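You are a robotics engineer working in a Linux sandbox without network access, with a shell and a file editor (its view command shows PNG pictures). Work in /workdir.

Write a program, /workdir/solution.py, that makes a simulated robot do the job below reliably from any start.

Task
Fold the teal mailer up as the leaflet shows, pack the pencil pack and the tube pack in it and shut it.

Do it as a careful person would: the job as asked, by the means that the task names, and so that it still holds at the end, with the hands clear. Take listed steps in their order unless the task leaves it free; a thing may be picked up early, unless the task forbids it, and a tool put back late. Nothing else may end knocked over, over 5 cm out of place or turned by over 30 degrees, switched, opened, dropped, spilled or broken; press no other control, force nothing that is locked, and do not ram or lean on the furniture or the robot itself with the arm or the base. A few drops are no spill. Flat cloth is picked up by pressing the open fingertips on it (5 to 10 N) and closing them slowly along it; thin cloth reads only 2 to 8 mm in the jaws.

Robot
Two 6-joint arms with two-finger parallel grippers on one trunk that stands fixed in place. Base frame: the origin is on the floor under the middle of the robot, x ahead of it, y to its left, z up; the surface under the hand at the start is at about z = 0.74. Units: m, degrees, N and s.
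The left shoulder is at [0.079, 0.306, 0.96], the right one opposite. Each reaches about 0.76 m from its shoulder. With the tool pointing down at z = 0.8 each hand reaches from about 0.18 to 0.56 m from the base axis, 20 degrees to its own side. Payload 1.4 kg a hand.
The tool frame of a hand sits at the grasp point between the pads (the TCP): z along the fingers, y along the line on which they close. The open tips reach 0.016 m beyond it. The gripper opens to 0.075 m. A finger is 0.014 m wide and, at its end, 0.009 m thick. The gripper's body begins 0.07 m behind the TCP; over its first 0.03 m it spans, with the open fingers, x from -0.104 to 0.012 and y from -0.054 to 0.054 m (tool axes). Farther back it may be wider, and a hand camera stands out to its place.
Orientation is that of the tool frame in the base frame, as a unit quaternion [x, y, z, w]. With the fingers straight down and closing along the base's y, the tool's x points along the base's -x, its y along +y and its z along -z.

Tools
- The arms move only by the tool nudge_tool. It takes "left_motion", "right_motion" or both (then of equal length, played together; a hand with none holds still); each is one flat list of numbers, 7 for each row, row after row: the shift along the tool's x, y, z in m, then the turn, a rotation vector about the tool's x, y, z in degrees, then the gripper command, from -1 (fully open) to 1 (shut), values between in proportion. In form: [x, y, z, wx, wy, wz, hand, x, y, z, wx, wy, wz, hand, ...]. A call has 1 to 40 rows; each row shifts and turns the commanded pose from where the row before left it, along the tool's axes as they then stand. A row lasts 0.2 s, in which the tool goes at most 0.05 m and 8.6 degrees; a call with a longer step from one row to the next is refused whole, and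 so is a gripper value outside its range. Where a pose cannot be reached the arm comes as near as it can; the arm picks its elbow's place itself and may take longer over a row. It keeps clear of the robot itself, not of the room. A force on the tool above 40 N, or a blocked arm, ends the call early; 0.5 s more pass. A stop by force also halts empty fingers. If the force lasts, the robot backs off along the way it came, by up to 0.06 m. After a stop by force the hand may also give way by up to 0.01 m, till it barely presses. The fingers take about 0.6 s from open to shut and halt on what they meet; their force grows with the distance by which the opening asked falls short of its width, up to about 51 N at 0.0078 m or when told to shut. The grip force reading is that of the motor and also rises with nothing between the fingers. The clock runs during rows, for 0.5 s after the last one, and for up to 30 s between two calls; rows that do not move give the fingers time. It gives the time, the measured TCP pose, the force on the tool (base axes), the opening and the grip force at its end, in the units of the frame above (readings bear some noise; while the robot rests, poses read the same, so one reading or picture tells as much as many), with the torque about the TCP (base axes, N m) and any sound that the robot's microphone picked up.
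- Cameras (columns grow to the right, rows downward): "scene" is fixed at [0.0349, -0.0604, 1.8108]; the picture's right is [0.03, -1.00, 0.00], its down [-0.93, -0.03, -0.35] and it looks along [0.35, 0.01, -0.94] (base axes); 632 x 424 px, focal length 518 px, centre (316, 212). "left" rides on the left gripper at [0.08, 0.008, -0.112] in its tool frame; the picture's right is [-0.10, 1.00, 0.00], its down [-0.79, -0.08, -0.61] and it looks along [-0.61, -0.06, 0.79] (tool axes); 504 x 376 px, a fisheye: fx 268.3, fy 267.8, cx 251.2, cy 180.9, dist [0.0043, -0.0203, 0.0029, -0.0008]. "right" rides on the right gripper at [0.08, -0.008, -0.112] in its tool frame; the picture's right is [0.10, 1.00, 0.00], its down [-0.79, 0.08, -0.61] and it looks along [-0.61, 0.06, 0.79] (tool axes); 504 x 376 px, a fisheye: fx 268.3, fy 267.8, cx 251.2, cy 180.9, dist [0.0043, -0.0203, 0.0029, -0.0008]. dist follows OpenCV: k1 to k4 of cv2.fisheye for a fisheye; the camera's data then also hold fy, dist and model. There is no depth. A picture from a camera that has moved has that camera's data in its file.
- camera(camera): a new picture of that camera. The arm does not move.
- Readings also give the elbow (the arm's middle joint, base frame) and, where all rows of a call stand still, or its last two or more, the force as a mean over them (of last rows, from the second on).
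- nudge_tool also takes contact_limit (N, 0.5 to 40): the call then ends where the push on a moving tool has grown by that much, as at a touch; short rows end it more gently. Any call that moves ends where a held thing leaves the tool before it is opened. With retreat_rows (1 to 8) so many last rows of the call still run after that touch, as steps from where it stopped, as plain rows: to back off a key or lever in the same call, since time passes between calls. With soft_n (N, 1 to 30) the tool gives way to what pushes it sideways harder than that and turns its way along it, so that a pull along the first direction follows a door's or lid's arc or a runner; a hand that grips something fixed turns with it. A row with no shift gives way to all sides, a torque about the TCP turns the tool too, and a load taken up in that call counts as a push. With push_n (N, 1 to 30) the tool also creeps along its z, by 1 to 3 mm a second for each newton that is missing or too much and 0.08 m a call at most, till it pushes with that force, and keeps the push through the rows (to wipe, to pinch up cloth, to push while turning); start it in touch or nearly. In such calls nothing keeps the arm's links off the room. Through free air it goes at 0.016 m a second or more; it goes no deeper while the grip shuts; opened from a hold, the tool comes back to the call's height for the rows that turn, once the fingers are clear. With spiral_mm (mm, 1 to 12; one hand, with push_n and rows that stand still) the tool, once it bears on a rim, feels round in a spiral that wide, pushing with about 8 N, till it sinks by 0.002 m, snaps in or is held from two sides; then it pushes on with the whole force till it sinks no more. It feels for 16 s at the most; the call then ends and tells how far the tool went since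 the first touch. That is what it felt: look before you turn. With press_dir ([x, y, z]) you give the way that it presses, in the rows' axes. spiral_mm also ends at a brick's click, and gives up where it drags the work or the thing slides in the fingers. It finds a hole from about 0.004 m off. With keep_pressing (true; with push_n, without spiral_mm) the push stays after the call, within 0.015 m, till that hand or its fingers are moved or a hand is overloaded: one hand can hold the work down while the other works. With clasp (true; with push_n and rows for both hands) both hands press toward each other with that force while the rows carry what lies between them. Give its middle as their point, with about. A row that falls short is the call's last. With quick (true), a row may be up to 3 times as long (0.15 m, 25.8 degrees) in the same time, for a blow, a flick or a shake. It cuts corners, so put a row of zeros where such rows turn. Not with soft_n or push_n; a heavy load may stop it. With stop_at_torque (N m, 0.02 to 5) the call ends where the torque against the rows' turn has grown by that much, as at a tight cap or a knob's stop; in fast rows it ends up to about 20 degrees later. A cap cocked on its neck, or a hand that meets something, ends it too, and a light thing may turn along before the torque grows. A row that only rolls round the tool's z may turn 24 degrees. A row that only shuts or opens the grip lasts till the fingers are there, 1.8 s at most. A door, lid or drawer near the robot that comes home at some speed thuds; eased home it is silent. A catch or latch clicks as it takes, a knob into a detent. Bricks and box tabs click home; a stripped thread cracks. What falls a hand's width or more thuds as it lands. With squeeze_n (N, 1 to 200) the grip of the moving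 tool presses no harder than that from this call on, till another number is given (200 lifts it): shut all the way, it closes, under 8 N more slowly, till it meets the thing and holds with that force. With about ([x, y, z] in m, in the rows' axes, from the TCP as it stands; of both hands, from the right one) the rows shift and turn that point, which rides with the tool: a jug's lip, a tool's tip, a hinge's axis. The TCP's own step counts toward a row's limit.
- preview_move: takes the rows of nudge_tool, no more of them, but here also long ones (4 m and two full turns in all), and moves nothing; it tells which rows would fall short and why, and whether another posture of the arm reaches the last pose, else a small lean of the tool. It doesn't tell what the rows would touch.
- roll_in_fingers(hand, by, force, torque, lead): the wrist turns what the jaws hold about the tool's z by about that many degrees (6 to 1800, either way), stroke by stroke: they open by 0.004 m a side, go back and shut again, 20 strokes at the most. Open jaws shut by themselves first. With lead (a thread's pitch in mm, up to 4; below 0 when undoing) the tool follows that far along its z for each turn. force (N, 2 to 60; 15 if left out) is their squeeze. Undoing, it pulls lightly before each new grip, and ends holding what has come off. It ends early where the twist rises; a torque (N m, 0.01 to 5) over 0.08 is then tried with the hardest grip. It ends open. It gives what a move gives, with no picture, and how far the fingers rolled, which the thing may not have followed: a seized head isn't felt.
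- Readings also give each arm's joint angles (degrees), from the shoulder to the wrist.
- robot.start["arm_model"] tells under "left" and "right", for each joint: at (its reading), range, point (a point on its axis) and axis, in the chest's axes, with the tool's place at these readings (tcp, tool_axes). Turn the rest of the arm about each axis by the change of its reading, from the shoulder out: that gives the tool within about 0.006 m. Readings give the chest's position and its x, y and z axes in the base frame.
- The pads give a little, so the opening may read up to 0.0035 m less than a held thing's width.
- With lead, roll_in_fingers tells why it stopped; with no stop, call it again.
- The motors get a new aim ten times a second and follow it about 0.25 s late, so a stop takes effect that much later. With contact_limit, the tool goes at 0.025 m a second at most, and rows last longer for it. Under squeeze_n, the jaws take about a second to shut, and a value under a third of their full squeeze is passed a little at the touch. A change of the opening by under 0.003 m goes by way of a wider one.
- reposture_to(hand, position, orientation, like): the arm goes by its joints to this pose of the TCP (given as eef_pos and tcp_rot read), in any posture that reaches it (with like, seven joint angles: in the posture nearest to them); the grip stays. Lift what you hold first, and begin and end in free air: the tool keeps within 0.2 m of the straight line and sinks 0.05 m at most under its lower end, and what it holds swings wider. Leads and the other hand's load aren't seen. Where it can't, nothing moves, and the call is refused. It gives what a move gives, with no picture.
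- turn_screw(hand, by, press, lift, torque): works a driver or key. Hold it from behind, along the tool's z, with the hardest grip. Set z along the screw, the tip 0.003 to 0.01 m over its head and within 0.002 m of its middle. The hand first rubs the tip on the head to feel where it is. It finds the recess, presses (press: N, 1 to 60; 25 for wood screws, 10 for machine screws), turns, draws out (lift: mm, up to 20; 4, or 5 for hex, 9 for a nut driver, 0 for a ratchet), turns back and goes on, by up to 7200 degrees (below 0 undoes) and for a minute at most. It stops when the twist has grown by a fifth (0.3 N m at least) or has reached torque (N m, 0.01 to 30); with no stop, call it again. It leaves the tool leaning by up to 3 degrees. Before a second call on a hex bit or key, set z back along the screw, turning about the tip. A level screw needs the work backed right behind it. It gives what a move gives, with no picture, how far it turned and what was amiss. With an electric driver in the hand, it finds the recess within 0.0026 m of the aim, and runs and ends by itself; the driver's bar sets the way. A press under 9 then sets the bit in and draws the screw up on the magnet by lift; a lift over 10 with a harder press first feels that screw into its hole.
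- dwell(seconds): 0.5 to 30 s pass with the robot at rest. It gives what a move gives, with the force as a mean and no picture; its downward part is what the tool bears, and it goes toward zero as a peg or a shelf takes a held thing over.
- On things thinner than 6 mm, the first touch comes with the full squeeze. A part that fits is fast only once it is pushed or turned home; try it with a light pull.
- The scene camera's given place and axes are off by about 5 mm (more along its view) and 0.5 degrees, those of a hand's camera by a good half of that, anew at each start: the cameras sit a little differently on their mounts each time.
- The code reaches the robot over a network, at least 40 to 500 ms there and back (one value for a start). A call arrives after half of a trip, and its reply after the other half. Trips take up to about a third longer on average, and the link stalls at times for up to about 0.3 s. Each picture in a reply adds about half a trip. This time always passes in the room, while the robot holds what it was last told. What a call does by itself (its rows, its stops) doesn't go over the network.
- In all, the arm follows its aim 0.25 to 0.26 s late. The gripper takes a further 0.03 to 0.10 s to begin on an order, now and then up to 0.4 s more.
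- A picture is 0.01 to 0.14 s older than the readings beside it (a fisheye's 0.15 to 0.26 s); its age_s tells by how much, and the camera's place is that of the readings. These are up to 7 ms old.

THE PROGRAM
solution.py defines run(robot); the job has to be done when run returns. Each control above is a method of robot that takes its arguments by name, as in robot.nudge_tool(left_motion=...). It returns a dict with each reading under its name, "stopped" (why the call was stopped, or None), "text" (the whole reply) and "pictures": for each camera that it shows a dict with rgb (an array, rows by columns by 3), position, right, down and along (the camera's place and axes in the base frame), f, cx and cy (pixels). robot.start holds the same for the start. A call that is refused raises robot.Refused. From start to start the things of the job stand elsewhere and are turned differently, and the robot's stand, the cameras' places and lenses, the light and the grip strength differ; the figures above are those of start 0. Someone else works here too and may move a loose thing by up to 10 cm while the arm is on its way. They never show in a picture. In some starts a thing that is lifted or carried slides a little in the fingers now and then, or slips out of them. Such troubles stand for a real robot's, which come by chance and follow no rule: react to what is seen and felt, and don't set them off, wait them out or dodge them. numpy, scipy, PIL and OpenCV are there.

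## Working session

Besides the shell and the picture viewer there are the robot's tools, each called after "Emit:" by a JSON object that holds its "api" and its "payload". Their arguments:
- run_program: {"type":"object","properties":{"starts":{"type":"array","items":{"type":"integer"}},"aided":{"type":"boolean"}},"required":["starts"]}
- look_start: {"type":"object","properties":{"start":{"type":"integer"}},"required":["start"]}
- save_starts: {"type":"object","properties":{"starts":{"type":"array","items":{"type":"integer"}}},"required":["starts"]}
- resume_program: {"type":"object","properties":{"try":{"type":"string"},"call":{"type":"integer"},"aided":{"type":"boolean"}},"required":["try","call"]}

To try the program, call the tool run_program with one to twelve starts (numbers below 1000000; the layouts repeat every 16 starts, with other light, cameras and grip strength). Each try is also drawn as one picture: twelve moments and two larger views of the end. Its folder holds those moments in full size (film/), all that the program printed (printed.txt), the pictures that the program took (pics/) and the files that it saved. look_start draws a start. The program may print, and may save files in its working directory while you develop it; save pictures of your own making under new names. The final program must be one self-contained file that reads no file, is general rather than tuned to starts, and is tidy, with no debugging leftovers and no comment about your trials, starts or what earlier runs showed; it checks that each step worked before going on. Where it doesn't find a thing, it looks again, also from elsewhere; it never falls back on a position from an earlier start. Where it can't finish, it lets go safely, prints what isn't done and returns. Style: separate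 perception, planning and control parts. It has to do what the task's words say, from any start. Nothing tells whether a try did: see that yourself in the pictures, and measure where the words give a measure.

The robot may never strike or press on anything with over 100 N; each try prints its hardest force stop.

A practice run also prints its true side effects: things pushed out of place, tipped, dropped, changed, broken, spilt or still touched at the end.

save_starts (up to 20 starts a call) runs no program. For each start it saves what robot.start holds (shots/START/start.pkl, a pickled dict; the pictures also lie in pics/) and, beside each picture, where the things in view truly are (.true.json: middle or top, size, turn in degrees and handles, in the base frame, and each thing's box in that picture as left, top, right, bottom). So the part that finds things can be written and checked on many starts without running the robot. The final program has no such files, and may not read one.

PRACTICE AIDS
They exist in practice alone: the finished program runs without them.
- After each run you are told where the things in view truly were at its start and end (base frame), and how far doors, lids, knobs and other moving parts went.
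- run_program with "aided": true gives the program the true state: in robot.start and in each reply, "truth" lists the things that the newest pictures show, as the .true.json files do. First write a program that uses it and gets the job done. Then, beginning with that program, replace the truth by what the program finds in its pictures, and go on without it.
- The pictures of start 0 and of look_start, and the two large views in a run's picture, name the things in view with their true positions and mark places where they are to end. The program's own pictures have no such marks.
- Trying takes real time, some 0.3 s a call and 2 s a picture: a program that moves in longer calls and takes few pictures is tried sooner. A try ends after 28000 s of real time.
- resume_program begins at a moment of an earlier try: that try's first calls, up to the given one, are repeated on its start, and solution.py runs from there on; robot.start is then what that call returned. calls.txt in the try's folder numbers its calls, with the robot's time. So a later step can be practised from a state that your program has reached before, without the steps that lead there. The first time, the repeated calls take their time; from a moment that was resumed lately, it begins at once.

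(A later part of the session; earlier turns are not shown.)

```bash
cd /workdir; cat src/a_geometry.py src/b_perception.py
```

```text
"""Fold the teal mailer, pack the two packs in it and shut it."""
import contextlib
import copy
import itertools
import math

import cv2
import numpy as np
from scipy.ndimage import map_coordinates, median_filter
from scipy.optimize import least_squares
from scipy.spatial import ConvexHull, cKDTree
from scipy.spatial.transform import Rotation

# ======================================================================================
# Geometry
# ======================================================================================

HANDS = ("left", "right")
SIDE = {"left": 1.0, "right": -1.0}
OTHER = {"left": "right", "right": "left"}
EX, EY, UP = np.eye(3)
MM = 1e-3
TABLE = 0.74
TIP = 0.016


def sind(a):
    return np.sin(np.radians(a))


def cosd(a):
    return np.cos(np.radians(a))


def wrap(a, period=360.0):
    return (a + period / 2) % period - period / 2


def unit(v):
    v = np.asarray(v, float)
    return v / (np.linalg.norm(v, axis=-1, keepdims=True) + 1e-12)


def exp_rot(v):
    t = float(np.sqrt(v[0] ** 2 + v[1] ** 2 + v[2] ** 2)) + 1e-12
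    k = np.array([[0, -v[2], v[1]], [v[2], 0, -v[0]], [-v[1], v[0], 0]]) / t
    return np.eye(3) + np.sin(t) * k + (1 - np.cos(t)) * k @ k


def log_rot(R):
    return Rotation.from_matrix(R).as_rotvec()


def turn(axis, degrees):
    return exp_rot(unit(axis) * np.radians(degrees))


def pose(p=(0, 0, 0), R=np.eye(3)):
    T = np.eye(4)
    T[:3, :3], T[:3, 3] = R, p
    return T


def inverse(T):
    return pose(-T[:3, :3].T @ T[:3, 3], T[:3, :3].T)


def apply(T, points):
    return np.asarray(points, float) @ T[:3, :3].T + T[:3, 3]


def shifted(T, d):
    return pose(T[:3, 3] + d, T[:3, :3])


def nudged(T, twist):
    """T shifted by twist[:3] and turned about its own origin by twist[3:], in outer axes."""
    return pose(T[:3, 3] + twist[:3], exp_rot(twist[3:]) @ T[:3, :3])


def frame(z, x):
    z = unit(z)
    x = unit(x - z * np.dot(x, z))
    return np.column_stack([x, np.cross(z, x), z])


def table_pose(x, y, yaw):
    return pose([x, y, TABLE], turn(UP, yaw))


def yaw_of(T):
    return float(np.degrees(np.arctan2(T[1, 0], T[0, 0])))


def between(A, B, t):
    R = A[:3, :3] @ exp_rot(t * log_rot(A[:3, :3].T @ B[:3, :3]))
    return pose(A[:3, 3] * (1 - t) + B[:3, 3] * t, R)


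def steps(A, B, shift, degrees):
    angle = np.degrees(np.linalg.norm(log_rot(A[:3, :3].T @ B[:3, :3])))
    return max(1, int(np.ceil(max(np.linalg.norm(A[:3, 3] - B[:3, 3]) / shift, angle / degrees) - 1e-9)))


class Kinematics:
    """One arm's joint chain, all joints at zero, and its closed-form inverse."""

    LOW = np.radians([-148, -88, 2, -88, 2, -118])
    HIGH = np.radians([173, 118, 175, 88, 178, 118])

    def __init__(self, hand):
        s = self.side = SIDE[hand]
        y = 0.3 * s
        self.shoulder = np.array([0.06, y, 0.96])
        self.points = np.array([[0.06, y, 0.92], [0.08, y, 0.96], [0.08, y, 1.224],
                                [0.02, y, 1.469], [0.02, y, 1.543], [0.02, y, 1.543]])
        self.axes = np.array([[0, 0, -s], [0, 1, 0], [0, 1, 0], [0, 1, 0], [-s, 0, 0], [0, 1, 0]], float)
        self.tool = pose([0.064, y - s * 0.1663, 1.543], [[1, 0, 0], [0, 0, -s], [0, s, 0]])

    def chain(self, q):
        """The tool pose, and a point on each joint's axis with that axis."""
        T, points, axes = np.eye(4), [], []
        for p, a, angle in zip(self.points, self.axes, q):
            points.append(apply(T, p))
            axes.append(T[:3, :3] @ a)
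            R = exp_rot(a * angle)
            T = T @ pose(p - R @ p, R)
        return T @ self.tool, np.array(points), np.array(axes)

    def forward(self, q):
        return self.chain(q)[0]

    def jacobian(self, q):
        T, points, axes = self.chain(q)
        return np.vstack([np.cross(axes, T[:3, 3] - points).T, axes.T])

    def solve(self, T):
        """Joint angles for a tool pose, or None beyond the arm's length."""
        s = self.side
        x, z = T[:3, 0].tolist(), T[:3, 2].tolist()
        wrist = (T[:3, 3] - 0.1663 * T[:3, 2] - 0.044 * T[:3, 0] - self.shoulder).tolist()
        azimuth = math.atan2(wrist[1], wrist[0])
        ca, sa = math.cos(azimuth), math.sin(azimuth)
        pitch = math.atan2(ca * z[0] + sa * z[1], z[2]) % (2 * math.pi)
        cp, sp = math.cos(pitch), math.sin(pitch)
        r, h = math.hypot(wrist[0], wrist[1]) - 0.02 - 0.074 * sp, wrist[2] - 0.074 * cp
        upper, fore, crank = 0.264, math.hypot(0.06, 0.245), math.atan2(0.06, 0.245)
        c = (r * r + h * h - upper ** 2 - fore ** 2) / (2 * upper * fore)
        if abs(c) > 1:
            return None
        elbow = math.acos(c)
        lift = math.atan2(r, h) - math.atan2(fore * math.sin(elbow), upper + fore * c)
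        sway = math.acos(min(max(s * (sa * z[0] - ca * z[1]), -1), 1))
        ahead, aside = ca * x[0] + sa * x[1], ca * x[1] - sa * x[0]
        roll = math.atan2(-s * aside * math.sin(sway) - (sp * ahead + cp * x[2]) * math.cos(sway), cp * ahead - sp * x[2])
        return np.array([-s * azimuth, lift, elbow + crank, pitch - lift - elbow - crank, sway, roll])

    def slack(self, q):
        """Degrees left to the nearest joint limit or to a stretched elbow."""
        return math.degrees(min(np.minimum(q - self.LOW, self.HIGH - q).min(), q[2] - 0.4))

    def margin(self, T):
        q = self.solve(T)
        return -90.0 if q is None else self.slack(q)


KINEMATICS = {hand: Kinematics(hand) for hand in HANDS}


# ======================================================================================
# The mailer: u runs along its length, v toward the lid, w up
# ======================================================================================

CARD = 3 * MM
HALF_LENGTH = 88 * MM
TAG, HAND_AT = {1: "+", -1: "-"}, {1: "right", -1: "left"}
SPANS = {"lid": (-60, 100), "front ear": (-25, 105), "back ear": (-60, 105), "wing": (-20, 180)}


class Panel:
    """A convex piece of the blank. Its outline (mm) begins and ends on its crease."""

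    def __init__(self, name, parent, outward, outline, creases=()):
        self.name, self.parent = name, parent
        self.span = np.radians(SPANS.get(name.strip("+-"), (-8, 120)))
        self.outline = np.column_stack([np.array(outline) * MM, np.zeros(len(outline))])
        self.hinge = (self.outline[0] + self.outline[-1]) / 2
        self.axis = np.cross([*outward, 0.0], UP)
        self.middle = self.outline.mean(0)
        self.along = unit(np.roll(self.outline, -1, 0) - self.outline)
        self.normals = np.cross(self.along, UP)
        self.normals *= np.sign(((self.outline - self.middle) * self.normals).sum(1))[:, None]
        self.creases = {len(outline) - 1, *creases}

    def contains(self, points, margin=0.0):
        return (points @ self.normals.T - (self.outline * self.normals).sum(1) < margin).all(-1)


def _panels():
    def symmetric(half):
        return half + [(-u, v) for u, v in reversed(half)]

    corner = [(49 + 22 * cosd(a), 238 + 22 * sind(a)) for a in (0, 30, 60, 90)]
    panels = [
        Panel("floor", None, (1, 0), symmetric([(88, -51.5), (88, 51.5)]), (0, 1, 2)),
        Panel("front", "floor", (0, -1), symmetric([(85, -51.5), (85, -109.5)]), (0, 2)),
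        Panel("back", "floor", (0, 1), symmetric([(85, 51.5), (85, 109.5)]), (0, 1, 2)),
        Panel("lid", "back", (0, 1), symmetric([(77, 109.5), (77, 209)]), (0, 1, 2)),
        Panel("tuck", "lid", (0, 1), symmetric([(71, 209)] + corner)),
    ]
    ear = [(85, 55), (130, 55), (130, 92), (108, 107), (85, 107)]
    wing = [(77, 114), (85, 116), (95, 121), (105, 129), (115, 140), (125, 154), (125, 186), (77, 203)]
    for s, tag in TAG.items():
        def add(name, parent, outline, creases=()):
            panels.append(Panel(name + tag, parent, (s, 0), [(s * u, v) for u, v in outline], creases))

        add("front ear", "front", [(u, -v) for u, v in ear])
        add("back ear", "back", ear)
        add("wing", "lid", wing)
        add("outer", "floor", [(88, -53), (146.3, -53), (146.3, 53), (88, 53)], (1,))
        add("top", "outer" + tag, [(146.3, -49.5), (153, -49.5), (153, 49.5), (146.3, 49.5)], (1,))
        add("inner", "top" + tag, [(153, -49.5), (209.5, -47), (209.5, 47), (153, 49.5)])
    return panels


PANELS = _panels()
INDEX = {panel.name: k for k, panel in enumerate(PANELS)}
PARENT = [INDEX.get(panel.parent, -1) for panel in PANELS]


def panel_poses(M, angles):
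    """For each panel, the motion from the flat blank's mid-plane to its place; angles in radians."""
    poses = [M @ pose([0, 0, CARD / 2])]
    for panel, parent, angle in zip(PANELS[1:], PARENT[1:], angles):
        R = exp_rot(panel.axis * angle)
        poses.append(poses[parent] @ pose(panel.hinge - R @ panel.hinge, R))
    return np.array(poses)


def carried_by():
    """Which panels (rows) each crease (columns) carries."""
    table = np.zeros((len(PANELS), len(PANELS)), bool)
    for k in range(1, len(PANELS)):
        table[k] = table[PARENT[k]]
        table[k, k] = True
    return table[:, 1:]


CARRIED = carried_by()


def _panel_samples(panel, spacing=12 * MM):
    low, high = panel.outline.min(0), panel.outline.max(0)
    grid = np.array([[u, v, 0] for u in np.arange(low[0], high[0], 2 * spacing) for v in np.arange(low[1], high[1], 2 * spacing)])
    borders = [np.linspace(a, b, int(np.linalg.norm(b - a) / spacing) + 1, endpoint=False)
               for a, b in zip(panel.outline, np.roll(panel.outline, -1, 0))]
    return np.vstack([grid[panel.contains(grid)]] + borders)


PANEL_SAMPLES = [_panel_samples(panel) for panel in PANELS]


def mailer_points(M, angles):
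    return np.vstack([apply(T, samples) for T, samples in zip(panel_poses(M, angles), PANEL_SAMPLES)])
from a_geometry import *
# ======================================================================================
# Perception
# ======================================================================================

TEAL = 0.3


class Picture:
    """A picture with its camera model and the colour channels that the fits use."""

    def __init__(self, data):
        self.rgb = np.asarray(data["rgb"])
        left, _, right = np.linalg.svd(np.column_stack([data["right"], data["down"], data["along"]]))
        self.given = pose(data["position"], left @ right)
        self.focal = np.array([data["f"], data.get("fy", data["f"])], float)
        self.centre = np.array([data["cx"], data["cy"]], float)
        self.dist = np.array(data["dist"]) if data.get("model") == "fisheye" else None
        colour = cv2.GaussianBlur(self.rgb.astype(np.float32), (0, 0), 0.6)
        self.grey = colour.mean(2)
        self.shade = np.log(self.grey + 12)
        cyan = (colour[..., 1] + colour[..., 2]) / 2
        self.chroma = cyan - colour[..., 0]
        self.teal = self.chroma / (cyan + 12)

    def _stretch(self, t):
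        k, t2 = self.dist, t * t
        return 1 + t2 * (k[0] + t2 * (k[1] + t2 * (k[2] + t2 * k[3])))

    def project(self, T, points):
        X = (np.asarray(points, float) - T[:3, 3]) @ T[:3, :3]
        if self.dist is None:
            return X[..., :2] / np.maximum(X[..., 2:], 1e-3) * self.focal + self.centre
        r = np.linalg.norm(X[..., :2], axis=-1, keepdims=True) + 1e-12
        t = np.minimum(np.arctan2(r, X[..., 2:]), 1.7)
        return X[..., :2] / r * t * self._stretch(t) * self.focal + self.centre

    def rays(self, T, pixels):
        m = (np.asarray(pixels, float) - self.centre) / self.focal
        if self.dist is None:
            return unit(np.concatenate([m, np.ones(m.shape[:-1] + (1,))], -1)) @ T[:3, :3].T
        t = d = np.linalg.norm(m, axis=-1, keepdims=True) + 1e-12
        for _ in range(8):
            t = d / self._stretch(t)
        return np.concatenate([m / d * np.sin(t), np.cos(t)], -1) @ T[:3, :3].T

    def on_level(self, T, pixels, height):
        rays = self.rays(T, pixels)
        return T[:3, 3] + rays * (height - T[2, 3]) / np.minimum(rays[..., 2:], -1e-3)

    def grid(self, step):
        return np.dstack(np.indices(self.grey.shape)[::-1])[step // 2::step, step // 2::step]

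    @staticmethod
    def read(channel, pixels, outside=0.0):
        return map_coordinates(channel, [pixels[..., 1], pixels[..., 0]], order=1, cval=outside)


def nominal_mount(hand):
    s = SIDE[hand]
    return pose([0.0803, s * 0.0078, -0.1116], frame([-0.6091, -s * 0.0598, 0.7908], np.array([-s * 0.0977, 0.9952, 0])))


def find_mount(picture, hand):
    """Where the camera sits on its gripper, from the outline of the open fingers."""
    outlines = (([[5, 3.33, 18.57], [5, 8.37, -9.78], [5, 27.06, -55]], (8, 8), 1),
                ([[-2.85, 0, 18.57], [-40.74, 2.28, -20], [-60.83, 4.41, -40]], (8, 4), -1),
                ([[4, 0, 18.57], [4, 3.33, 18.57]], (2,), 1))
    points, tangents = [], []
    for s in (1, -1):
        for corners, counts, sense in outlines:
            corners = np.array(corners, float)
            for a, b, count in zip(corners[:-1], corners[1:], counts):
                for t in np.arange(1, count + 1) / (count + 1):
                    points.append((a + (b - a) * t + [0, 37.5, 0]) * [MM, s * MM, MM])
                    tangents.append(unit((b - a) * sense * s * [1, s, 1]))
    points, tangents = np.array(points), np.array(tangents)
    scale = np.array([3 * MM] * 3 + [np.radians(0.25)] * 3)
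    nominal, x = nominal_mount(hand), np.zeros(6)
    for reach in (14, 10, 6, 3, 3):
        T = nudged(nominal, x * scale)
        pixels = picture.project(T, points)
        normals = unit((picture.project(T, points + tangents * MM) - pixels)[:, ::-1] * [1, -1])
        t = np.arange(-reach - 1, reach + 1.01, 0.25)
        profile = picture.read(picture.grey, pixels[:, None] + t[:, None] * normals[:, None])
        rise = profile[:, 8:] - profile[:, :-8]
        best, top = rise.argmax(1), rise.max(1)
        good = (top > 25) & (best > 0) & (best < rise.shape[1] - 1)
        weight = np.maximum(rise - 0.6 * top[:, None], 0) * (abs(np.arange(rise.shape[1]) - best[:, None]) < 8)
        found = pixels + normals * ((weight @ t[4:-4]) / (weight.sum(1) + 1e-9))[:, None]

        def misfit(y):
            gaps = ((picture.project(nudged(nominal, y * scale), points) - found) * normals).sum(1)
            return np.concatenate([gaps * good / 0.3, y])

        x = least_squares(misfit, x, loss="soft_l1", f_scale=2).x
    return nudged(nominal, x * scale)


def gripper_solids(opening):
    """Convex pieces of a gripper in its tool frame, each as its corner points."""
    finger = np.array([[6, 0, 19], [6, 4, 19], [-5, 0, 19], [-5, 4, 19], [6, 28, -57], [6, 0, -57], [0, 28, -72], [0, 0, -72],
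                       [-42, 0, -20], [-42, 10, -20], [-100, 0, -52], [-100, 22, -57]]) * MM
    body = np.array([[x, y, z] for x in (-104, 8) for y in (-52, 52) for z in (-70, -100)]) * MM
    return [(finger + [0, opening / 2, 0]) * [1, s, 1] for s in (1, -1)] + [body]


def robot_mask(picture, camera, arms, own=None):
    """True where the picture is clear of the robot. arms: hand -> (joint angles, tool pose, opening)."""
< truncated lines 374-421 >
...int(np.linalg.norm(b - a) / 0.02) + 1, endpoint=False)
                   for a, b in zip(panel.outline, np.roll(panel.outline, -1, 0))]) for panel in PANELS]


def fill(shape, polygons):
    mask = np.zeros(shape, np.uint8)
    for polygon in polygons:
        cv2.fillPoly(mask, [np.round(np.clip(polygon, -2000, 2000) * 8).astype(np.int32)], 1, shift=3)
    return mask


def cast(poses, eye, rays):
    """For rays from the eye, the distance to each panel's near face (infinite where it is missed)."""
    depth = np.full((len(rays), len(PANELS)), np.inf)
    for k, (panel, T) in enumerate(zip(PANELS, poses)):
        origin, local = (eye - T[:3, 3]) @ T[:3, :3], rays @ T[:3, :3]
        t = (np.sign(origin[2]) * CARD / 2 - origin[2]) / (local[:, 2] + 1e-12)
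        hit = (t > 0) & panel.contains(origin + t[:, None] * local)
        depth[hit, k] = t[hit]
    return depth


class Outline:
    """The borders of the mailer's teal faces that a camera should see."""

    def __init__(self, picture, camera, poses, clear):
        eye = camera[:3, 3]
        facing = ((eye - poses[:, :3, 3]) * poses[:, :3, 2]).sum(1)
        R, sense = poses[EDGE_PANEL, :3, :3], np.sign(facing)[EDGE_PANEL]
        points = np.einsum("nij,nj->ni", R, EDGE_POINT + np.outer(sense, UP) * CARD / 2) + poses[EDGE_PANEL, :3, 3]
        pixels = picture.project(camera, points)
        outward = picture.project(camera, points + np.einsum("nij,nj->ni", R, EDGE_NORMAL) * MM) - pixels
        along = picture.project(camera, points + np.einsum("nij,nj->ni", R, EDGE_ALONG) * MM) - pixels
        normals = unit(along[:, ::-1] * [1, -1])
        spread = (outward * normals).sum(1)
        normals *= np.sign(spread)[:, None]
        rows = np.arange(len(points))
        inside = cast(poses, eye, picture.rays(camera, pixels - 2 * normals))
        beyond = cast(poses, eye, picture.rays(camera, pixels + 3 * normals))
        own = inside[rows, EDGE_PANEL]
        open_air = np.isinf(beyond.min(1))
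        crease = EDGE_JOINED >= 0
        covered = beyond.min(1) < np.linalg.norm(points - eye, axis=1) - 6 * MM
        keep = np.isfinite(own) & (own <= inside.min(1) + 1e-4) & ~covered & (abs(spread) > 0.05)
        keep &= open_air | ~crease & (beyond.min(1) > own + 8 * MM)
        free = clear.astype(np.float32)
        keep &= (picture.read(free, pixels - 2 * normals) > 0.99) & (picture.read(free, pixels + 2 * normals) > 0.99)
        self.panel, self.points, self.pixels = EDGE_PANEL[keep], points[keep], pixels[keep]
        self.normals, self.open_air, self.crease = normals[keep], open_air[keep], crease[keep]
        self.weight = np.minimum(np.linalg.norm(along[keep], axis=1), 1.0) * np.where(self.crease, 0.4, 1.0)
        moved = picture.project(camera, self.points[:, None] + np.eye(3) * 1e-5) - self.pixels[:, None]
        self.gain = np.einsum("nij,nj->ni", moved, self.normals) / 1e-5

    def response(self, picture, clear, reach):
        """How much each place on each border's normal looks like the end of a teal face."""
        t = np.arange(-reach - 3, reach + 3.01, 0.5)
        line = self.pixels[:, None] + t[:, None] * self.normals[:, None]
        teal, chroma, shade = (picture.read(c, line) for c in (picture.teal, picture.chroma, picture.shade))
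        free = picture.read(clear.astype(np.float32), line)[:, 6:-6] > 0.99
        inner, outer = teal[:, 2:-10], np.minimum(teal[:, 8:-4], teal[:, 11:-1])
        fall = (chroma[:, 4:-8] - chroma[:, 8:-4]) / (np.maximum(chroma[:, 2:-10], 0) + 8)
        ends = np.clip(fall, 0, 1) * np.clip((inner - outer) / 0.25, 0, 1)
        step = np.clip(abs(shade[:, 4:-8] - shade[:, 8:-4]) * 1.5, 0, 0.5) * ~self.open_air[:, None]
        strength = np.maximum(ends, step) * np.clip((np.minimum(inner, teal[:, :-12]) - 0.15) / 0.1, 0, 1)
        return t[6:-6], strength * free


class Belief:
    """Gaussian belief about the mailer's place and creases, and the errors of arms and scene camera."""

    PLACE, ANGLES, SCENE, SIZE = slice(0, 6), slice(6, 22), slice(34, 40), 46
    JOINTS = {"left": slice(22, 28), "right": slice(28, 34)}
    LOCAL = slice(40, 46)
    LOCAL_SPREAD = np.array([2.5 * MM] * 3 + [np.radians(0.5)] * 3)

    def __init__(self):
        self.x = np.zeros(self.SIZE)
        spread = np.zeros(self.SIZE)
        spread[self.PLACE] = [0.02, 0.02, 0.3 * MM, 0.002, 0.002, 0.1]
        spread[self.ANGLES] = np.radians(0.3)
        spread[22:34] = np.radians([1, 1.5, 1.5, 2, 1.5, 1.5] * 2)
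        spread[self.SCENE] = [5 * MM, 5 * MM, 10 * MM] + [np.radians(0.5)] * 3
        spread[self.LOCAL] = self.LOCAL_SPREAD
        self.P = np.diag(spread ** 2)

    def place(self, x=None):
        p = (self.x if x is None else x)[self.PLACE]
        return pose(p[:3] + [0, 0, TABLE], exp_rot([p[3], p[4], 0]) @ exp_rot([0, 0, p[5]]))

    def angle(self, name):
        return float(np.degrees(self.x[self.ANGLES][INDEX[name] - 1]))

    def points(self):
        return mailer_points(self.place(), self.x[self.ANGLES])

    def loosen(self, k, value, spread):
        self.x[k] = value
        self.P[k, :], self.P[:, k] = 0, 0
        self.P[k, k] = spread ** 2

    def expect_angle(self, name, degrees, spread):
        self.loosen(self.ANGLES.start + INDEX[name] - 1, np.radians(degrees), np.radians(spread))

    def expect_place(self, M, shift, degrees):
        values = (M[0, 3], M[1, 3], 0, 0, 0, np.radians(yaw_of(M)))
        for k, spread in enumerate((shift, shift, 0.3 * MM, 0.004, 0.004, np.radians(degrees))):
            self.loosen(k, values[k], spread)

    def disturb(self, shift, degrees):
        for k, spread in ((0, shift), (1, shift), (5, np.radians(degrees))):
            self.P[k, k] += spread ** 2

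    def tool(self, hand, q, x=None):
        x = self.x if x is None else x
        return nudged(KINEMATICS[hand].forward(q + x[self.JOINTS[hand]]), x[self.LOCAL])


class View:
    """A picture, the arms' joint angles and openings as it was taken, and the hand and mount of its camera."""

    def __init__(self, picture, arms, hand=None, mount=None):
        self.picture, self.arms, self.hand, self.mount = picture, arms, hand, mount


class Sighting:
    """One view, to be explained by a state near the belief."""

    def __init__(self, belief, view, room):
        self.belief = belief = copy.deepcopy(belief)
        self.picture, self.hand, self.mount = view.picture, view.hand, view.mount
        self.q = view.arms[self.hand][0] if self.hand else None
        for k, spread in zip(range(belief.LOCAL.start, belief.SIZE), belief.LOCAL_SPREAD):
            belief.loosen(k, 0.0, spread)
        arms = {h: (q + belief.x[belief.JOINTS[h]], belief.tool(h, q), opening) for h, (q, opening) in view.arms.items()}
        camera = self.camera(belief.x)
        self.free, leaflet = robot_mask(self.picture, camera, arms, self.hand), room.leaflet
        packs = [cv2.convexHull(self.picture.project(camera, corners).astype(np.float32))[:, 0]
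                 for corners in room.solids(belief.place()) if ((corners - camera[:3, 3]) @ camera[:3, 2]).min() > 0]
        self.clear = self.free & (cv2.dilate(fill(self.free.shape, packs), np.ones((11, 11))) == 0)
        ground = self.picture.on_level(camera, self.picture.grid(4), TABLE)[..., :2]
        table = (ground[..., 0] < 0.95) & (abs(ground[..., 1]) < 0.9)
        if len(leaflet):
            faces = ConvexHull(np.vstack([leaflet, leaflet + 9 * (leaflet - camera[:2, 3])])).equations
            table &= (ground @ faces[:, :2].T + faces[:, 2]).max(2) > 0
        self.table = cv2.resize(table.astype(np.uint8), self.clear.shape[::-1], interpolation=cv2.INTER_NEAREST) > 0

    def camera(self, x):
        if self.hand:
            return self.belief.tool(self.hand, self.q, x) @ self.mount
        return nudged(self.picture.given, x[Belief.SCENE])

    def outline(self, x):
        """The visible borders at state x, and how far each moves across itself per unit of the state."""
        b, camera = self.belief, self.camera(x)
        poses = panel_poses(b.place(x), x[b.ANGLES])
        o = Outline(self.picture, camera, poses, self.clear)

        def about(origin):
            return np.hstack([o.gain, np.cross(o.points - origin, o.gain)])

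        J = np.zeros((len(o.points), b.SIZE))
        J[:, b.PLACE] = about(b.place(x)[:3, 3])
        for k, panel in enumerate(PANELS[1:], 1):
            moment = np.cross(o.points - apply(poses[k], panel.hinge), o.gain)
            J[:, b.ANGLES.start + k - 1] = moment @ (poses[k][:3, :3] @ panel.axis) * CARRIED[o.panel, k - 1]
        if self.hand:
            J[:, b.LOCAL] = -about(b.tool(self.hand, self.q, x)[:3, 3])
            J[:, b.JOINTS[self.hand]] = J[:, b.LOCAL] @ KINEMATICS[self.hand].jacobian(self.q + x[b.JOINTS[self.hand]])
        else:
            J[:, b.SCENE] = -about(camera[:3, 3])
        return o, J

    def search(self, x, random, trials=150):
        """The best of many guesses, each built by trusting a few edges in turn."""
        o, J = self.outline(x)
        if len(J) < 10:
            return x
        P0 = self.belief.P
        reach = float(np.clip(np.ceil(2.5 * np.sqrt(((J @ P0) * J).sum(1).max())), 4, 70))
        t, strength = o.response(self.picture, self.clear, reach)
        peaks = strength * (strength >= np.roll(strength, 1, 1)) * (strength >= np.roll(strength, -1, 1)) * (strength > 0.2)
        wide = cv2.GaussianBlur(cv2.dilate(np.minimum(strength * 2, 1).astype(np.float32), np.ones((1, 3))), (9, 1), 2)
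        rows, best, best_score = np.arange(len(J)), x, -np.inf
        information = np.linalg.inv(P0)
        for _ in range(trials):
            d, P = self.belief.x - x, P0.copy()
            for _ in range(14):
                variance = ((J @ P) * J).sum(1) + 1
                i = random.choice(len(J), p=np.minimum(variance, 30) / np.minimum(variance, 30).sum())
                odds = peaks[i] * np.exp(-0.5 * (t - J[i] @ d) ** 2 / variance[i])
                if random.random() * (odds.sum() + 0.03) < odds.sum():
                    gain = P @ J[i] / variance[i]
                    d = d + gain * (random.choice(t, p=odds / odds.sum()) - J[i] @ d)
                    P -= np.outer(gain, gain) * variance[i]
            column = np.clip(np.round((J @ d - t[0]) * 2).astype(int), 0, len(t) - 1)
            off = x + d - self.belief.x
            score = wide[rows, column] @ o.weight - 0.5 * off @ information @ off
            if score > best_score:
                best, best_score = x + d, score
        return best

    def refine(self, x, widths=(4, 3, 2, 1.5, 1, 1)):
        """Pull the borders onto the nearest edges; gives the state, its covariance and each border's match."""
        information = np.linalg.inv(self.belief.P)
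        for width in widths:
            o, J = self.outline(x)
            t, strength = o.response(self.picture, self.clear, 3 * width + 1)
            best = (strength * np.exp(-0.5 * (t / (1.5 * width)) ** 2)).argmax(1)
            top = strength[np.arange(len(J)), best]
            near = np.maximum(strength - 0.6 * top[:, None], 0) * (abs(t - t[best][:, None]) <= 1.5)
            gap = near @ t / (near.sum(1) + 1e-9)
            found = np.clip(top * 4 - 0.4, 0, 1)
            d = np.zeros(len(x))
            for _ in range(3):
                match = found / (1 + ((gap - J @ d) / width) ** 2)
                w = match * o.weight / 1.5 ** 2
                A = information + J.T @ (J * w[:, None])
                d = np.linalg.solve(A, J.T @ (w * gap) + information @ (self.belief.x - x))
            x = x + d
        return x, np.linalg.inv(A), o, match

    def silhouette(self, x):
        """The areas (m2) where picture and state both show the mailer, and where only one of them does."""
        b, camera = self.belief, self.camera(x)
        poses = panel_poses(b.place(x), x[b.ANGLES])
        drawn = fill(self.clear.shape, [self.picture.project(camera, apply(T, rim)) for T, rim in zip(poses, RIMS)]) > 0
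        teal = self.picture.teal > TEAL
        differ = (drawn & ~teal | teal & ~drawn & self.table) & self.clear
        differ = cv2.morphologyEx(differ.astype(np.uint8), cv2.MORPH_OPEN, np.ones((3, 3)))
        pixel = (np.linalg.norm(camera[:3, 3] - b.place(x)[:3, 3]) / self.picture.focal[0]) ** 2
        return (drawn & teal & self.clear).sum() * pixel, differ.sum() * pixel

    def merit(self, x):
        """How well a state explains the picture's edges and its teal."""
        b, camera = self.belief, self.camera(x)
        o = Outline(self.picture, camera, panel_poses(b.place(x), x[b.ANGLES]), self.clear)
        t, strength = o.response(self.picture, self.clear, 5)
        found = (np.minimum(strength * 2.5, 1) * np.exp(-0.5 * (t / 3) ** 2)).max(1)
        return (found - 0.4) @ o.weight - self.silhouette(x)[1] / (40 * MM * MM)

    def scan(self, x, k):
        """The state with the one crease k turned to where it best explains the picture."""
        mean, spread = self.belief.x[k], np.sqrt(self.belief.P[k, k])
        low, high = np.clip(mean + np.array([-2.5, 2.5]) * spread, *PANELS[k - Belief.ANGLES.start + 1].span)
        options = np.tile(x, (int((high - low) / np.radians(5)) + 2, 1))
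        options[:, k] = np.linspace(low, high, len(options))
        return max(options, key=lambda y: self.merit(y) - ((y[k] - mean) / spread) ** 2)

    def fit(self, random):
        """Explain the picture; creases that are hardly known are first tried all along their range."""
        b = self.belief
        vague = [k for k in range(b.ANGLES.start, b.ANGLES.stop) if b.P[k, k] > np.radians(11) ** 2]
        guesses = [self.refine(self.search(b.x, random), (4, 3))[0] for _ in range(3)]
        x = max(guesses, key=self.merit)
        for k in vague + vague[:-1]:
            x = self.scan(x, k)
        guesses = [self.refine(x), self.refine(self.search(x, random, 60))]
        return Fit(self, *max(guesses, key=lambda guess: self.merit(guess[0])))


class Fit:
    """A state found in a picture, its covariance, and whether it can be trusted."""

    def __init__(self, sighting, x, P, outline, match):
        self.sighting, self.x, self.P, self.outline, self.match = sighting, x, P, outline, match
        shared, differing = sighting.silhouette(x)
        self.agreement = shared / (shared + differing + 1e-9)
        self.support = outline.weight @ (match > 0.4)
        self.share = self.support / (outline.weight.sum() + 1e-9)
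        self.merit = sighting.merit(x)
        self.sound = self.support > 25 and self.share > 0.5 and self.agreement > 0.75
        self.good = self.sound and self.share > 0.65 and self.agreement > 0.93
        self.camera = sighting.camera(x)
        shown, found = (np.bincount(outline.panel, outline.weight * outline.open_air * w, len(PANELS)) for w in (1, match > 0.4))
        self.amiss = [panel.name for panel, a, b in zip(PANELS[1:], shown[1:], found[1:]) if a > 5 and b < 0.35 * a]
```

```bash
cd /workdir; sed -n 105,162p src/b_perception.py; cat src/b1_finding.py src/b2_planning.py
```

```text
    return [(finger + [0, opening / 2, 0]) * [1, s, 1] for s in (1, -1)] + [body]


def robot_mask(picture, camera, arms, own=None):
    """True where the picture is clear of the robot. arms: hand -> (joint angles, tool pose, opening)."""
    hidden = np.zeros(picture.grey.shape, np.uint8)
    for hand, (q, tool, opening) in arms.items():
        drawn = np.zeros_like(hidden)
        for solid in gripper_solids(opening):
            corners = apply(tool, solid)
            filled = np.concatenate([corners, ((corners[:, None] + corners) / 2).reshape(-1, 3)])
            filled = filled[(filled - camera[:3, 3]) @ camera[:3, 2] > -0.01]
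            if len(filled) > 2:
                cv2.fillConvexPoly(drawn, cv2.convexHull(np.round(picture.project(camera, filled)).astype(np.int32)), 1)
        joints = KINEMATICS[hand].chain(q)[1]
        rods = [(joints[5], apply(tool, [-0.044, 0, -0.1]), 0.045), (joints[3], joints[5], 0.05)]
        if hand != own:
            rods += [(joints[1], joints[2], 0.05), (joints[2], joints[3], 0.05),
                     (apply(tool, [0, 0, -0.11]), apply(tool, [0.085, 0, -0.118]), 0.025)]
        for a, b, radius in rods:
            for p in np.linspace(a, b, 10):
                away = p - camera[:3, 3]
                if away @ camera[:3, 2] > 0.02:
                    size = picture.focal[0] * np.arcsin(min(radius / np.linalg.norm(away), 1.0))
                    cv2.circle(drawn, tuple(int(c) for c in picture.project(camera, p)), int(size), 1, -1)
        grow = 7 if hand == own or own is None else 21
        hidden |= cv2.dilate(drawn, np.ones((grow, grow), np.uint8))
    if picture.dist is not None:
        rows, columns = np.indices(hidden.shape)
        hidden[np.hypot(columns - picture.centre[0], rows - picture.centre[1]) > 268] = 1
    hidden[:3], hidden[-3:], hidden[:, :3], hidden[:, -3:] = 1, 1, 1, 1
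    return hidden == 0


def _outline_samples():
    rows = []
    for k, panel in enumerate(PANELS):
        for side, (a, b) in enumerate(zip(panel.outline, np.roll(panel.outline, -1, 0))):
            count = max(1, int(np.linalg.norm(b - a) / (4 * MM)))
            for t in (np.arange(count) + 0.5) / count:
                p = a + (b - a) * t
                beyond = p + panel.normals[side] * MM
                joined = [j for j, other in enumerate(PANELS) if side in panel.creases and j != k
                          and (PARENT[j] == k or PARENT[k] == j) and other.contains(beyond)]
                if not (panel.name == "front" and abs(p[0]) < 12 * MM and p[1] < -0.1):
                    rows.append((k, p, panel.along[side], panel.normals[side], joined[0] if joined else -1))
    return [np.array(column) for column in zip(*rows)]


EDGE_PANEL, EDGE_POINT, EDGE_ALONG, EDGE_NORMAL, EDGE_JOINED = _outline_samples()


RIMS = [np.vstack([np.linspace(a, b, int(np.linalg.norm(b - a) / 0.02) + 1, endpoint=False)
                   for a, b in zip(panel.outline, np.roll(panel.outline, -1, 0))]) for panel in PANELS]


def fill(shape, polygons):
    mask = np.zeros(shape, np.uint8)
from b_perception import *


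class Chart:
    """A picture redrawn as a plan of the things at one height."""

    def __init__(self, sighting, height, step, middle=(0.47, 0.0), half=(0.39, 0.7)):
        self.picture, self.camera = sighting.picture, sighting.camera(sighting.belief.x)
        self.height, self.step, self.origin = height, step, np.subtract(middle, half)
        xs, ys = (np.arange(0, 2 * h, step) + o for h, o in zip(half, self.origin))
        self.points = np.stack([*np.meshgrid(xs, ys, indexing="ij"), np.full((len(xs), len(ys)), height)], -1)
        self.pixels = self.picture.project(self.camera, self.points).astype(np.float32)
        self.seen = self.draw(sighting.free & sighting.table) > 0.99

    def draw(self, channel):
        return cv2.remap(channel.astype(np.float32), self.pixels, None, cv2.INTER_LINEAR)

    def cells(self, points):
        """The columns and rows that these points cover."""
        eye = self.camera[:3, 3]
        cast_down = eye + (points - eye) * (eye[2] - self.height) / np.maximum(eye[2] - points[..., 2:], 0.02)
        return ((cast_down[..., :2] - self.origin) / self.step)[..., ::-1]

    def mailer(self, M, angles):
        return [self.cells(apply(T, panel.outline)) for T, panel in zip(panel_poses(M, angles), PANELS)]


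def locate_mailer(sighting):
    """Where a mailer with the believed creases best covers the teal of a picture, and the share that it covers."""
    chart, angles = Chart(sighting, TABLE, 5 * MM), sighting.belief.x[Belief.ANGLES]
    votes = (np.where(chart.draw(sighting.picture.teal) > TEAL, 1, -1) * chart.seen).astype(np.float32)
    size = 2 * int(0.3 / chart.step) + 1
    near = cv2.boxFilter(np.maximum(votes, 0), -1, (size // 3, size // 3), borderType=cv2.BORDER_CONSTANT)
    spot, yaws = chart.points[np.unravel_index(near.argmax(), near.shape)], range(-180, 180, 6)
    for _ in range(2):
        results = []
        for yaw in yaws:
            shape = fill((size, size), [cells - chart.cells(spot) + size // 2 for cells in chart.mailer(table_pose(*spot[:2], yaw), angles)])
            score = cv2.filter2D(votes, -1, shape.astype(np.float32), borderType=cv2.BORDER_CONSTANT)
            results.append((score.max(), yaw, score.argmax(), shape.sum()))
        best = max(results)
        spot = chart.points.reshape(-1, 3)[best[2]]
        yaws = {result[1] + d for result in sorted(results)[-8:] for d in (-2, 0, 2)}
    return table_pose(*spot[:2], best[1]), best[0] / (best[3] + 1)


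def track(belief, view, room, random):
    """The best fit to a view: near the belief, else farther from it, else wherever the teal is."""
    fit = Sighting(belief, view, room).fit(random)
    if fit.amiss or not fit.good:
        loose = copy.deepcopy(belief)
        for name in fit.amiss[:4]:
            loose.expect_angle(name, belief.angle(name), 20)
        if fit.agreement < 0.93 or fit.share < 0.6:
            loose.disturb(0.02, 8)
        fit = max(fit, Sighting(loose, view, room).fit(random), key=lambda f: f.merit + 6 * (f is fit))
        if fit.agreement < 0.85 or not fit.sound:
            loose = copy.deepcopy(belief)
            loose.expect_place(locate_mailer(fit.sighting)[0], 0.015, 6)
            fit = max(fit, Sighting(loose, view, room).fit(random), key=lambda f: f.merit + 15 * (f is fit))
    return fit


def find_leaflet(sighting):
    """Points on the leaflet's lowest drawings: the teal that is not the mailer's."""
    chart, belief = Chart(sighting, TABLE + 0.015, 4 * MM, (0.65, 0), (0.3, 0.7)), sighting.belief
    mailer = fill(chart.seen.shape, chart.mailer(belief.place(), belief.x[Belief.ANGLES]))
    rest = (chart.draw(sighting.picture.teal) > 0.22) & chart.seen & (cv2.dilate(mailer, np.ones((9, 9))) == 0)
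    rest = cv2.morphologyEx(rest.astype(np.uint8), cv2.MORPH_OPEN, np.ones((4, 4)))
    count, labels = cv2.connectedComponents(cv2.dilate(rest, np.ones((25, 25))))
    if rest.sum() < 100:
        return np.zeros((0, 2))
    drawings = chart.points[(labels == 1 + np.bincount(labels[rest > 0])[1:].argmax()) & (rest > 0), :2]
    return drawings[drawings[:, 0] < drawings[:, 0].min() + 0.08]


def find_table_edge(sighting):
    """How far ahead the table begins: the farthest long straight border before the robot."""
    chart = Chart(sighting, TABLE, 4 * MM, (0.23, 0), (0.15, 0.6))
    colour = np.log(chart.draw(sighting.picture.rgb) + 12)
    usable = chart.seen & (cv2.dilate(chart.draw(sighting.picture.teal), np.ones((3, 3))) < 0.2)
    change = abs(colour[4:] - colour[:-4]).max(2)
    for row in reversed(range(len(change))):
        both = usable[row] & usable[row + 4]
        if both.sum() > 30 and np.median(change[row, both]) > 0.12:
            return float(chart.points[row, 0, 0])
    return float(chart.points[0, 0, 0])


class Pack:
    """One of the things to be packed: its size, how its top looks, how clear it must be, and its place in the box."""

    def __init__(self, name, size, likeness, contrast, clear, berth):
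        self.name, self.size, self.likeness, self.contrast = name, np.array(size) * MM, likeness, contrast
        self.clear, self.berth = clear, np.array(berth) * MM

    def points(self, P):
        return apply(P, np.array([[u, v, 1] for u in np.linspace(-0.5, 0.5, 7) for v in (-0.5, 0, 0.5)]) * self.size)


PACKS = [Pack("pencil pack", (100, 40, 17), lambda c: (c[..., 0] - c[..., 2]) / (c.mean(-1) + 60), 0.3, 0.45, (3, 7, 3)),
         Pack("tube pack", (72, 38, 17), lambda c: np.log(c.min(-1) + 60), 0.08, 0.68, (8, 7, 20))]


def pack_peaks(chart, pack, yaws):
    """For each yaw, the place on the chart where the four sides of a pack are clearest, and how clear they are."""
    look = pack.likeness(chart.draw(chart.picture.rgb)).astype(np.float32)
    ground = chart.seen & ((chart.draw(chart.picture.teal) < TEAL) | (chart.height > TABLE + pack.size[2] + CARD / 2))
    if ground.any():
        stride = round(0.014 / chart.step)
        level = median_filter(np.where(ground, look, np.median(look[ground]))[::stride, ::stride], 11)
        look = np.maximum(look, cv2.resize(level, look.shape[::-1]) - pack.contrast / 4)
    layers = np.dstack([look, chart.seen.astype(np.float32)])
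    span = np.arange(-int(0.062 / chart.step), int(0.062 / chart.step) + 1) * chart.step
    size = int(np.hypot(*look.shape))
    for yaw in yaws:
        spin = np.array([[cosd(yaw), sind(yaw)], [-sind(yaw), cosd(yaw)]])
        to_chart = np.column_stack([spin, np.array(look.shape[::-1]) / 2 - spin @ [size // 2, size // 2]])
        turned = cv2.warpAffine(layers, to_chart, (size, size), flags=cv2.INTER_LINEAR | cv2.WARP_INVERSE_MAP)
        sides = []
        for axis, sense in ((0, 1), (0, -1), (1, 1), (1, -1)):
            out = sense * span - pack.size[axis] / 2
            across = -out * np.exp(-0.5 * (out / (1.4 * min(chart.step, 2.5 * MM))) ** 2)
            across, along = across / across.clip(0).sum(), abs(span) < pack.size[1 - axis] / 2 - 2 * MM
            fall, seen = (cv2.sepFilter2D(turned[..., k], -1, *(along / along.sum(), kernel)[::1 - 2 * axis])
                          for k, kernel in enumerate((across, abs(across))))
            sides.append(np.tanh(fall / pack.contrast) * (seen > 0.95 * abs(across).sum()))
        values = np.mean(sides, 0) * 0.6 + np.min(sides, 0) * 0.4
        cell = to_chart @ [*np.unravel_index(values.argmax(), values.shape)[::-1], 1]
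        yield float(values.max()), yaw, chart.origin + cell[::-1] * chart.step


def find_pack(sighting, pack, room, base=TABLE, near=None, radius=0.16):
    """The pose of a pack lying at the height base, from the four sides of its top, and how clear they are."""
    top = base + pack.size[2]
    chart = Chart(sighting, top, 3.5 * MM, *(((0.46, 0), (0.32, 0.62)) if near is None else (near[:2], (radius, radius))))
    chart.seen &= chart.points[..., 0] > room.edge - 0.015
    for spot in room.empty.get(pack, []) * (near is None):
        chart.seen &= np.linalg.norm(chart.points[..., :2] - spot[:2], axis=2) > 0.03
    _, yaw, middle = max(pack_peaks(chart, pack, range(0, 180, 9)), key=lambda peak: peak[0])
    peaks = list(pack_peaks(Chart(sighting, top, 1.5 * MM, middle, (0.07, 0.07)), pack, np.arange(yaw - 9, yaw + 10, 1.5)))
    quality = max(peak[0] for peak in peaks)
    weights = [max(peak[0] - 0.95 * quality, 0) + 1e-12 for peak in peaks]
    yaw, middle = (np.average([peak[k] for peak in peaks], 0, weights) for k in (1, 2))
    return pose([*middle, base], turn(UP, yaw)), quality


class Room:
    """What stands around the mailer: the table's near edge, the leaflet's footprint, and the packs outside and in it."""

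    def __init__(self):
        self.edge, self.foot, self.leaflet = 0.0, 0.9, np.zeros((0, 2))
        self.packs, self.packed, self.empty = {}, {}, {}

    def chart(self, sightings):
        self.edge = max(find_table_edge(sighting) for sighting in sightings)
        drawings = np.vstack([find_leaflet(sighting) for sighting in sightings])
        if len(drawings):
            self.foot, left, right = drawings[:, 0].min() - 0.025, drawings[:, 1].max() + 0.04, drawings[:, 1].min() - 0.04
            self.leaflet = np.array([[x, y] for x in (self.foot, self.foot + 0.2) for y in (left, right)])

    def leaflet_points(self):
        ys = np.arange(self.leaflet[1, 1], self.leaflet[0, 1] + 0.02, 0.02) if len(self.leaflet) else []
        return np.reshape([[self.foot + 0.8 * up, y, TABLE + up] for up in np.arange(0, 0.25, 0.02) for y in ys], (-1, 3))

    def solids(self, M):
        """The corners of each pack, loose or in the mailer at M."""
        corners = np.array(list(itertools.product((-0.5, 0.5), (-0.5, 0.5), (0, 1))))
        return [apply(P, corners * pack.size) for pack, P in [*self.packs.items(), *((pack, M @ P) for pack, P in self.packed.items())]]

    def points(self, but=None):
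        return np.vstack([self.leaflet_points()] + [pack.points(P) for pack, P in self.packs.items() if pack is not but])
from b1_finding import *
# ======================================================================================
# Planning
# ======================================================================================

OPEN = 0.075
FINGER = 8 * MM
STIFFNESS = np.array([80, 80, 80, 10, 10, 10.0])
STICTION = np.radians([0.28, 0.88, 0.53, 0.52, 0.42, 0.45])
SAG = np.radians([0, 0, -0.22, 0.08, -0.05, 0])


class Setback(Exception):
    """A step did not go as planned."""


class Slip(Setback):
    """A held thing left the jaws."""


class Way:
    """A true tool pose, the jaws' opening, and the force and torque to exert at a point of the tool."""

    def __init__(self, T, opening=None, force=(0, 0, 0), point=(0, 0, TIP), torque=(0, 0, 0)):
        self.T, self.opening = T, opening
        self.force, self.point, self.torque = (np.array(v, float) for v in (force, point, torque))

    def toward(self, other, t):
        def mix(a, b):
            return a * (1 - t) + b * t

        point = mix(self.point, other.point)
        R = between(self.T, other.T, t)[:3, :3]
        p = mix(apply(self.T, point), apply(other.T, point)) - R @ point
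        return Way(pose(p, R), mix(self.opening, other.opening), mix(self.force, other.force), point,
                   mix(self.torque, other.torque))

    def wrench(self):
        return np.concatenate([self.force, np.cross(self.T[:3, :3] @ self.point, self.force) + self.torque])


BALLS = np.array([[0, 0, 9], [92, 0, -123], [-50, 0, -90], [-44, 0, -166]]) * MM


def trunk_gap(T):
    """How far a hand keeps from the robot's own trunk and shoulders."""
    P = apply(T, BALLS)
    gaps = np.hypot(np.maximum(P[:, 0] - 0.153, 0), np.maximum(P[:, 2] - 0.86, 0)) - [0.025, 0.025, 0.07, 0.08]
    return min(gaps.min(), np.hypot(T[0, 3] - 0.06, abs(T[1, 3]) - 0.3) - 0.2)


def hand_gap(A, B):
    """How far two hands keep from each other."""
    radii = np.array([0.025, 0.025, 0.07, 0.07])
    return (np.linalg.norm(apply(A, BALLS)[:, None] - apply(B, BALLS), axis=2) - radii[:, None] - radii).min()


def comfort(hand, way, M=np.eye(4)):
    """The least margin of a way given in the frame M, in degrees to a joint's limit or millimetres to the trunk."""
    kinematics, T = KINEMATICS[hand], M @ way.T
    q = kinematics.solve(T)
    margin = -90.0 if q is None else min(kinematics.slack(q), trunk_gap(T) / MM)
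    if margin > 0 and np.linalg.norm(way.force) > 4:
        q = q + kinematics.jacobian(q).T @ (way.wrench().reshape(2, 3) @ M[:3, :3].T).ravel() / STIFFNESS
        margin = min(margin, kinematics.slack(q + [0, 0, 0.1, 0, 0, 0]), trunk_gap(kinematics.forward(q)) / MM)
    return margin


def least_comfort(hand, ways, M=np.eye(4)):
    least = np.inf
    for way in ways:
        least = min(least, comfort(hand, way, M))
        if least < 0:
            break
    return least


def cuboid(xs, ys, zs):
    return np.array([[x, y, z] for x in xs for y in ys for z in zs]) * MM


FINGER_SOLIDS = [cuboid((-7, 7), (0, 8), (-12, 16)), gripper_solids(0)[0] - [0, 0, 3 * MM]]
HAND_SOLIDS = [cuboid((-104, 12), (-54, 54), (-70, -100)), cuboid((-85, 0), (-40, 40), (-100, -200)),
               cuboid((0, 85), (-10, 10), (-105, -122)), cuboid((72, 114), (-24, 24), (-98, -145))]
FINGER_FACES, HAND_FACES = ([ConvexHull(solid).equations for solid in solids] for solids in (FINGER_SOLIDS, HAND_SOLIDS))


def thing_gap(T, opening, points):
    """How far a hand keeps from these points."""
    local = (points - T[:3, 3]) @ T[:3, :3]
    local = np.vstack([local[np.linalg.norm(local + [0, 0, 0.08], axis=1) < 0.22], [0, 0, 0.1]])
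    folded = np.column_stack([local[:, 0], abs(local[:, 1]) - opening / 2, local[:, 2]])
    return min((X @ faces[:, :3].T + faces[:, 3]).max(1).min()
               for X, solids in ((folded, FINGER_FACES), (local, HAND_FACES)) for faces in solids)


def room_gap(T, opening, points):
    """How far a hand keeps from the table and from these points."""
    finger = np.vstack(FINGER_SOLIDS) + [0, opening / 2, 0]
    corners = np.vstack(HAND_SOLIDS + [finger, finger * [1, -1, 1]])
    return min(thing_gap(T, opening, points), apply(T, corners)[:, 2].min() - TABLE)


def raised(hand, T, lift):
    """A reachable pose this much above T, leaning toward the shoulder as far as it must."""
    p = T[:3, 3] + UP * lift
    home = unit((KINEMATICS[hand].shoulder - p) * [1, 1, 0])
    tilt = np.cross(T[:3, 2], -UP)
    upright = exp_rot(unit(tilt) * np.arccos(np.clip(-T[2, 2], -1, 1))) @ T[:3, :3]
    easy = pose(p, turn(np.cross(UP, home), 35) @ upright)
    options = [between(pose(p, T[:3, :3]), easy, t) for t in np.linspace(0, 1, 7)]
    return next((S for S in options if comfort(hand, Way(S)) > 8), None)


def line(A, B):
    count = steps(A, B, 0.025, 8)
    return [between(A, B, (k + 1) / count) for k in range(count)]


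def swing(hand, A, B):
    """Poses from A to B that turn each joint evenly and do not dip."""
    kinematics = KINEMATICS[hand]
    a, b = kinematics.solve(A), kinematics.solve(B)
    count = max(steps(A, B, 0.04, 8), int(np.degrees(abs(b - a).max()) / 8) + 1)
    poses = []
    for t in np.arange(1, count + 1) / count:
        T = kinematics.forward(a + (b - a) * t)
        high = shifted(T, UP * max(A[2, 3] * (1 - t) + B[2, 3] * t - T[2, 3], 0))
        poses.append(high if kinematics.margin(high) > 3 else T)
    return poses


def route(hand, start, goal, points, other):
    """Ways through free air from start to goal, clear of the points and of the other hand's pose."""
    if KINEMATICS[hand].margin(goal.T) < 0:
        raise Setback(f"the {hand} hand cannot reach {np.round(goal.T[:3, 3], 3)}")

    def gap(T, opening):
        return min(room_gap(T, opening, points), hand_gap(T, other) + 0.02, trunk_gap(T) + 0.02)

    opening = max(start.opening, goal.opening)
    ends = [(way.T[:3, 3], gap(way.T, way.opening)) for way in (start, goal)]
    best = (-np.inf, None)
    for height in np.arange(0.74, 1.07, 0.04):
        A, B = (raised(hand, way.T, max(height - way.T[2, 3], 0)) if height > way.T[2, 3] else way.T for way in (start, goal))
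        if A is None or B is None:
            continue
        ways = [Way(T, start.opening) for T in line(start.T, A)] + [Way(T, opening) for T in swing(hand, A, B)]
        ways += [Way(T, goal.opening) for T in line(B, goal.T)]
        slack = min(min(gap(way.T, way.opening) - min(0.03, *(g + 0.3 * np.linalg.norm(way.T[:3, 3] - p) for p, g in ends)),
                        KINEMATICS[hand].margin(way.T)) for way in ways)
        if slack > best[0]:
            best = (slack, ways)
        if slack > -2 * MM:
            break
    if best[0] < -0.03:
        raise Setback(f"the {hand} hand finds no free way to {np.round(goal.T[:3, 3], 3)}")
    return best[1][:-1] + [goal]
```

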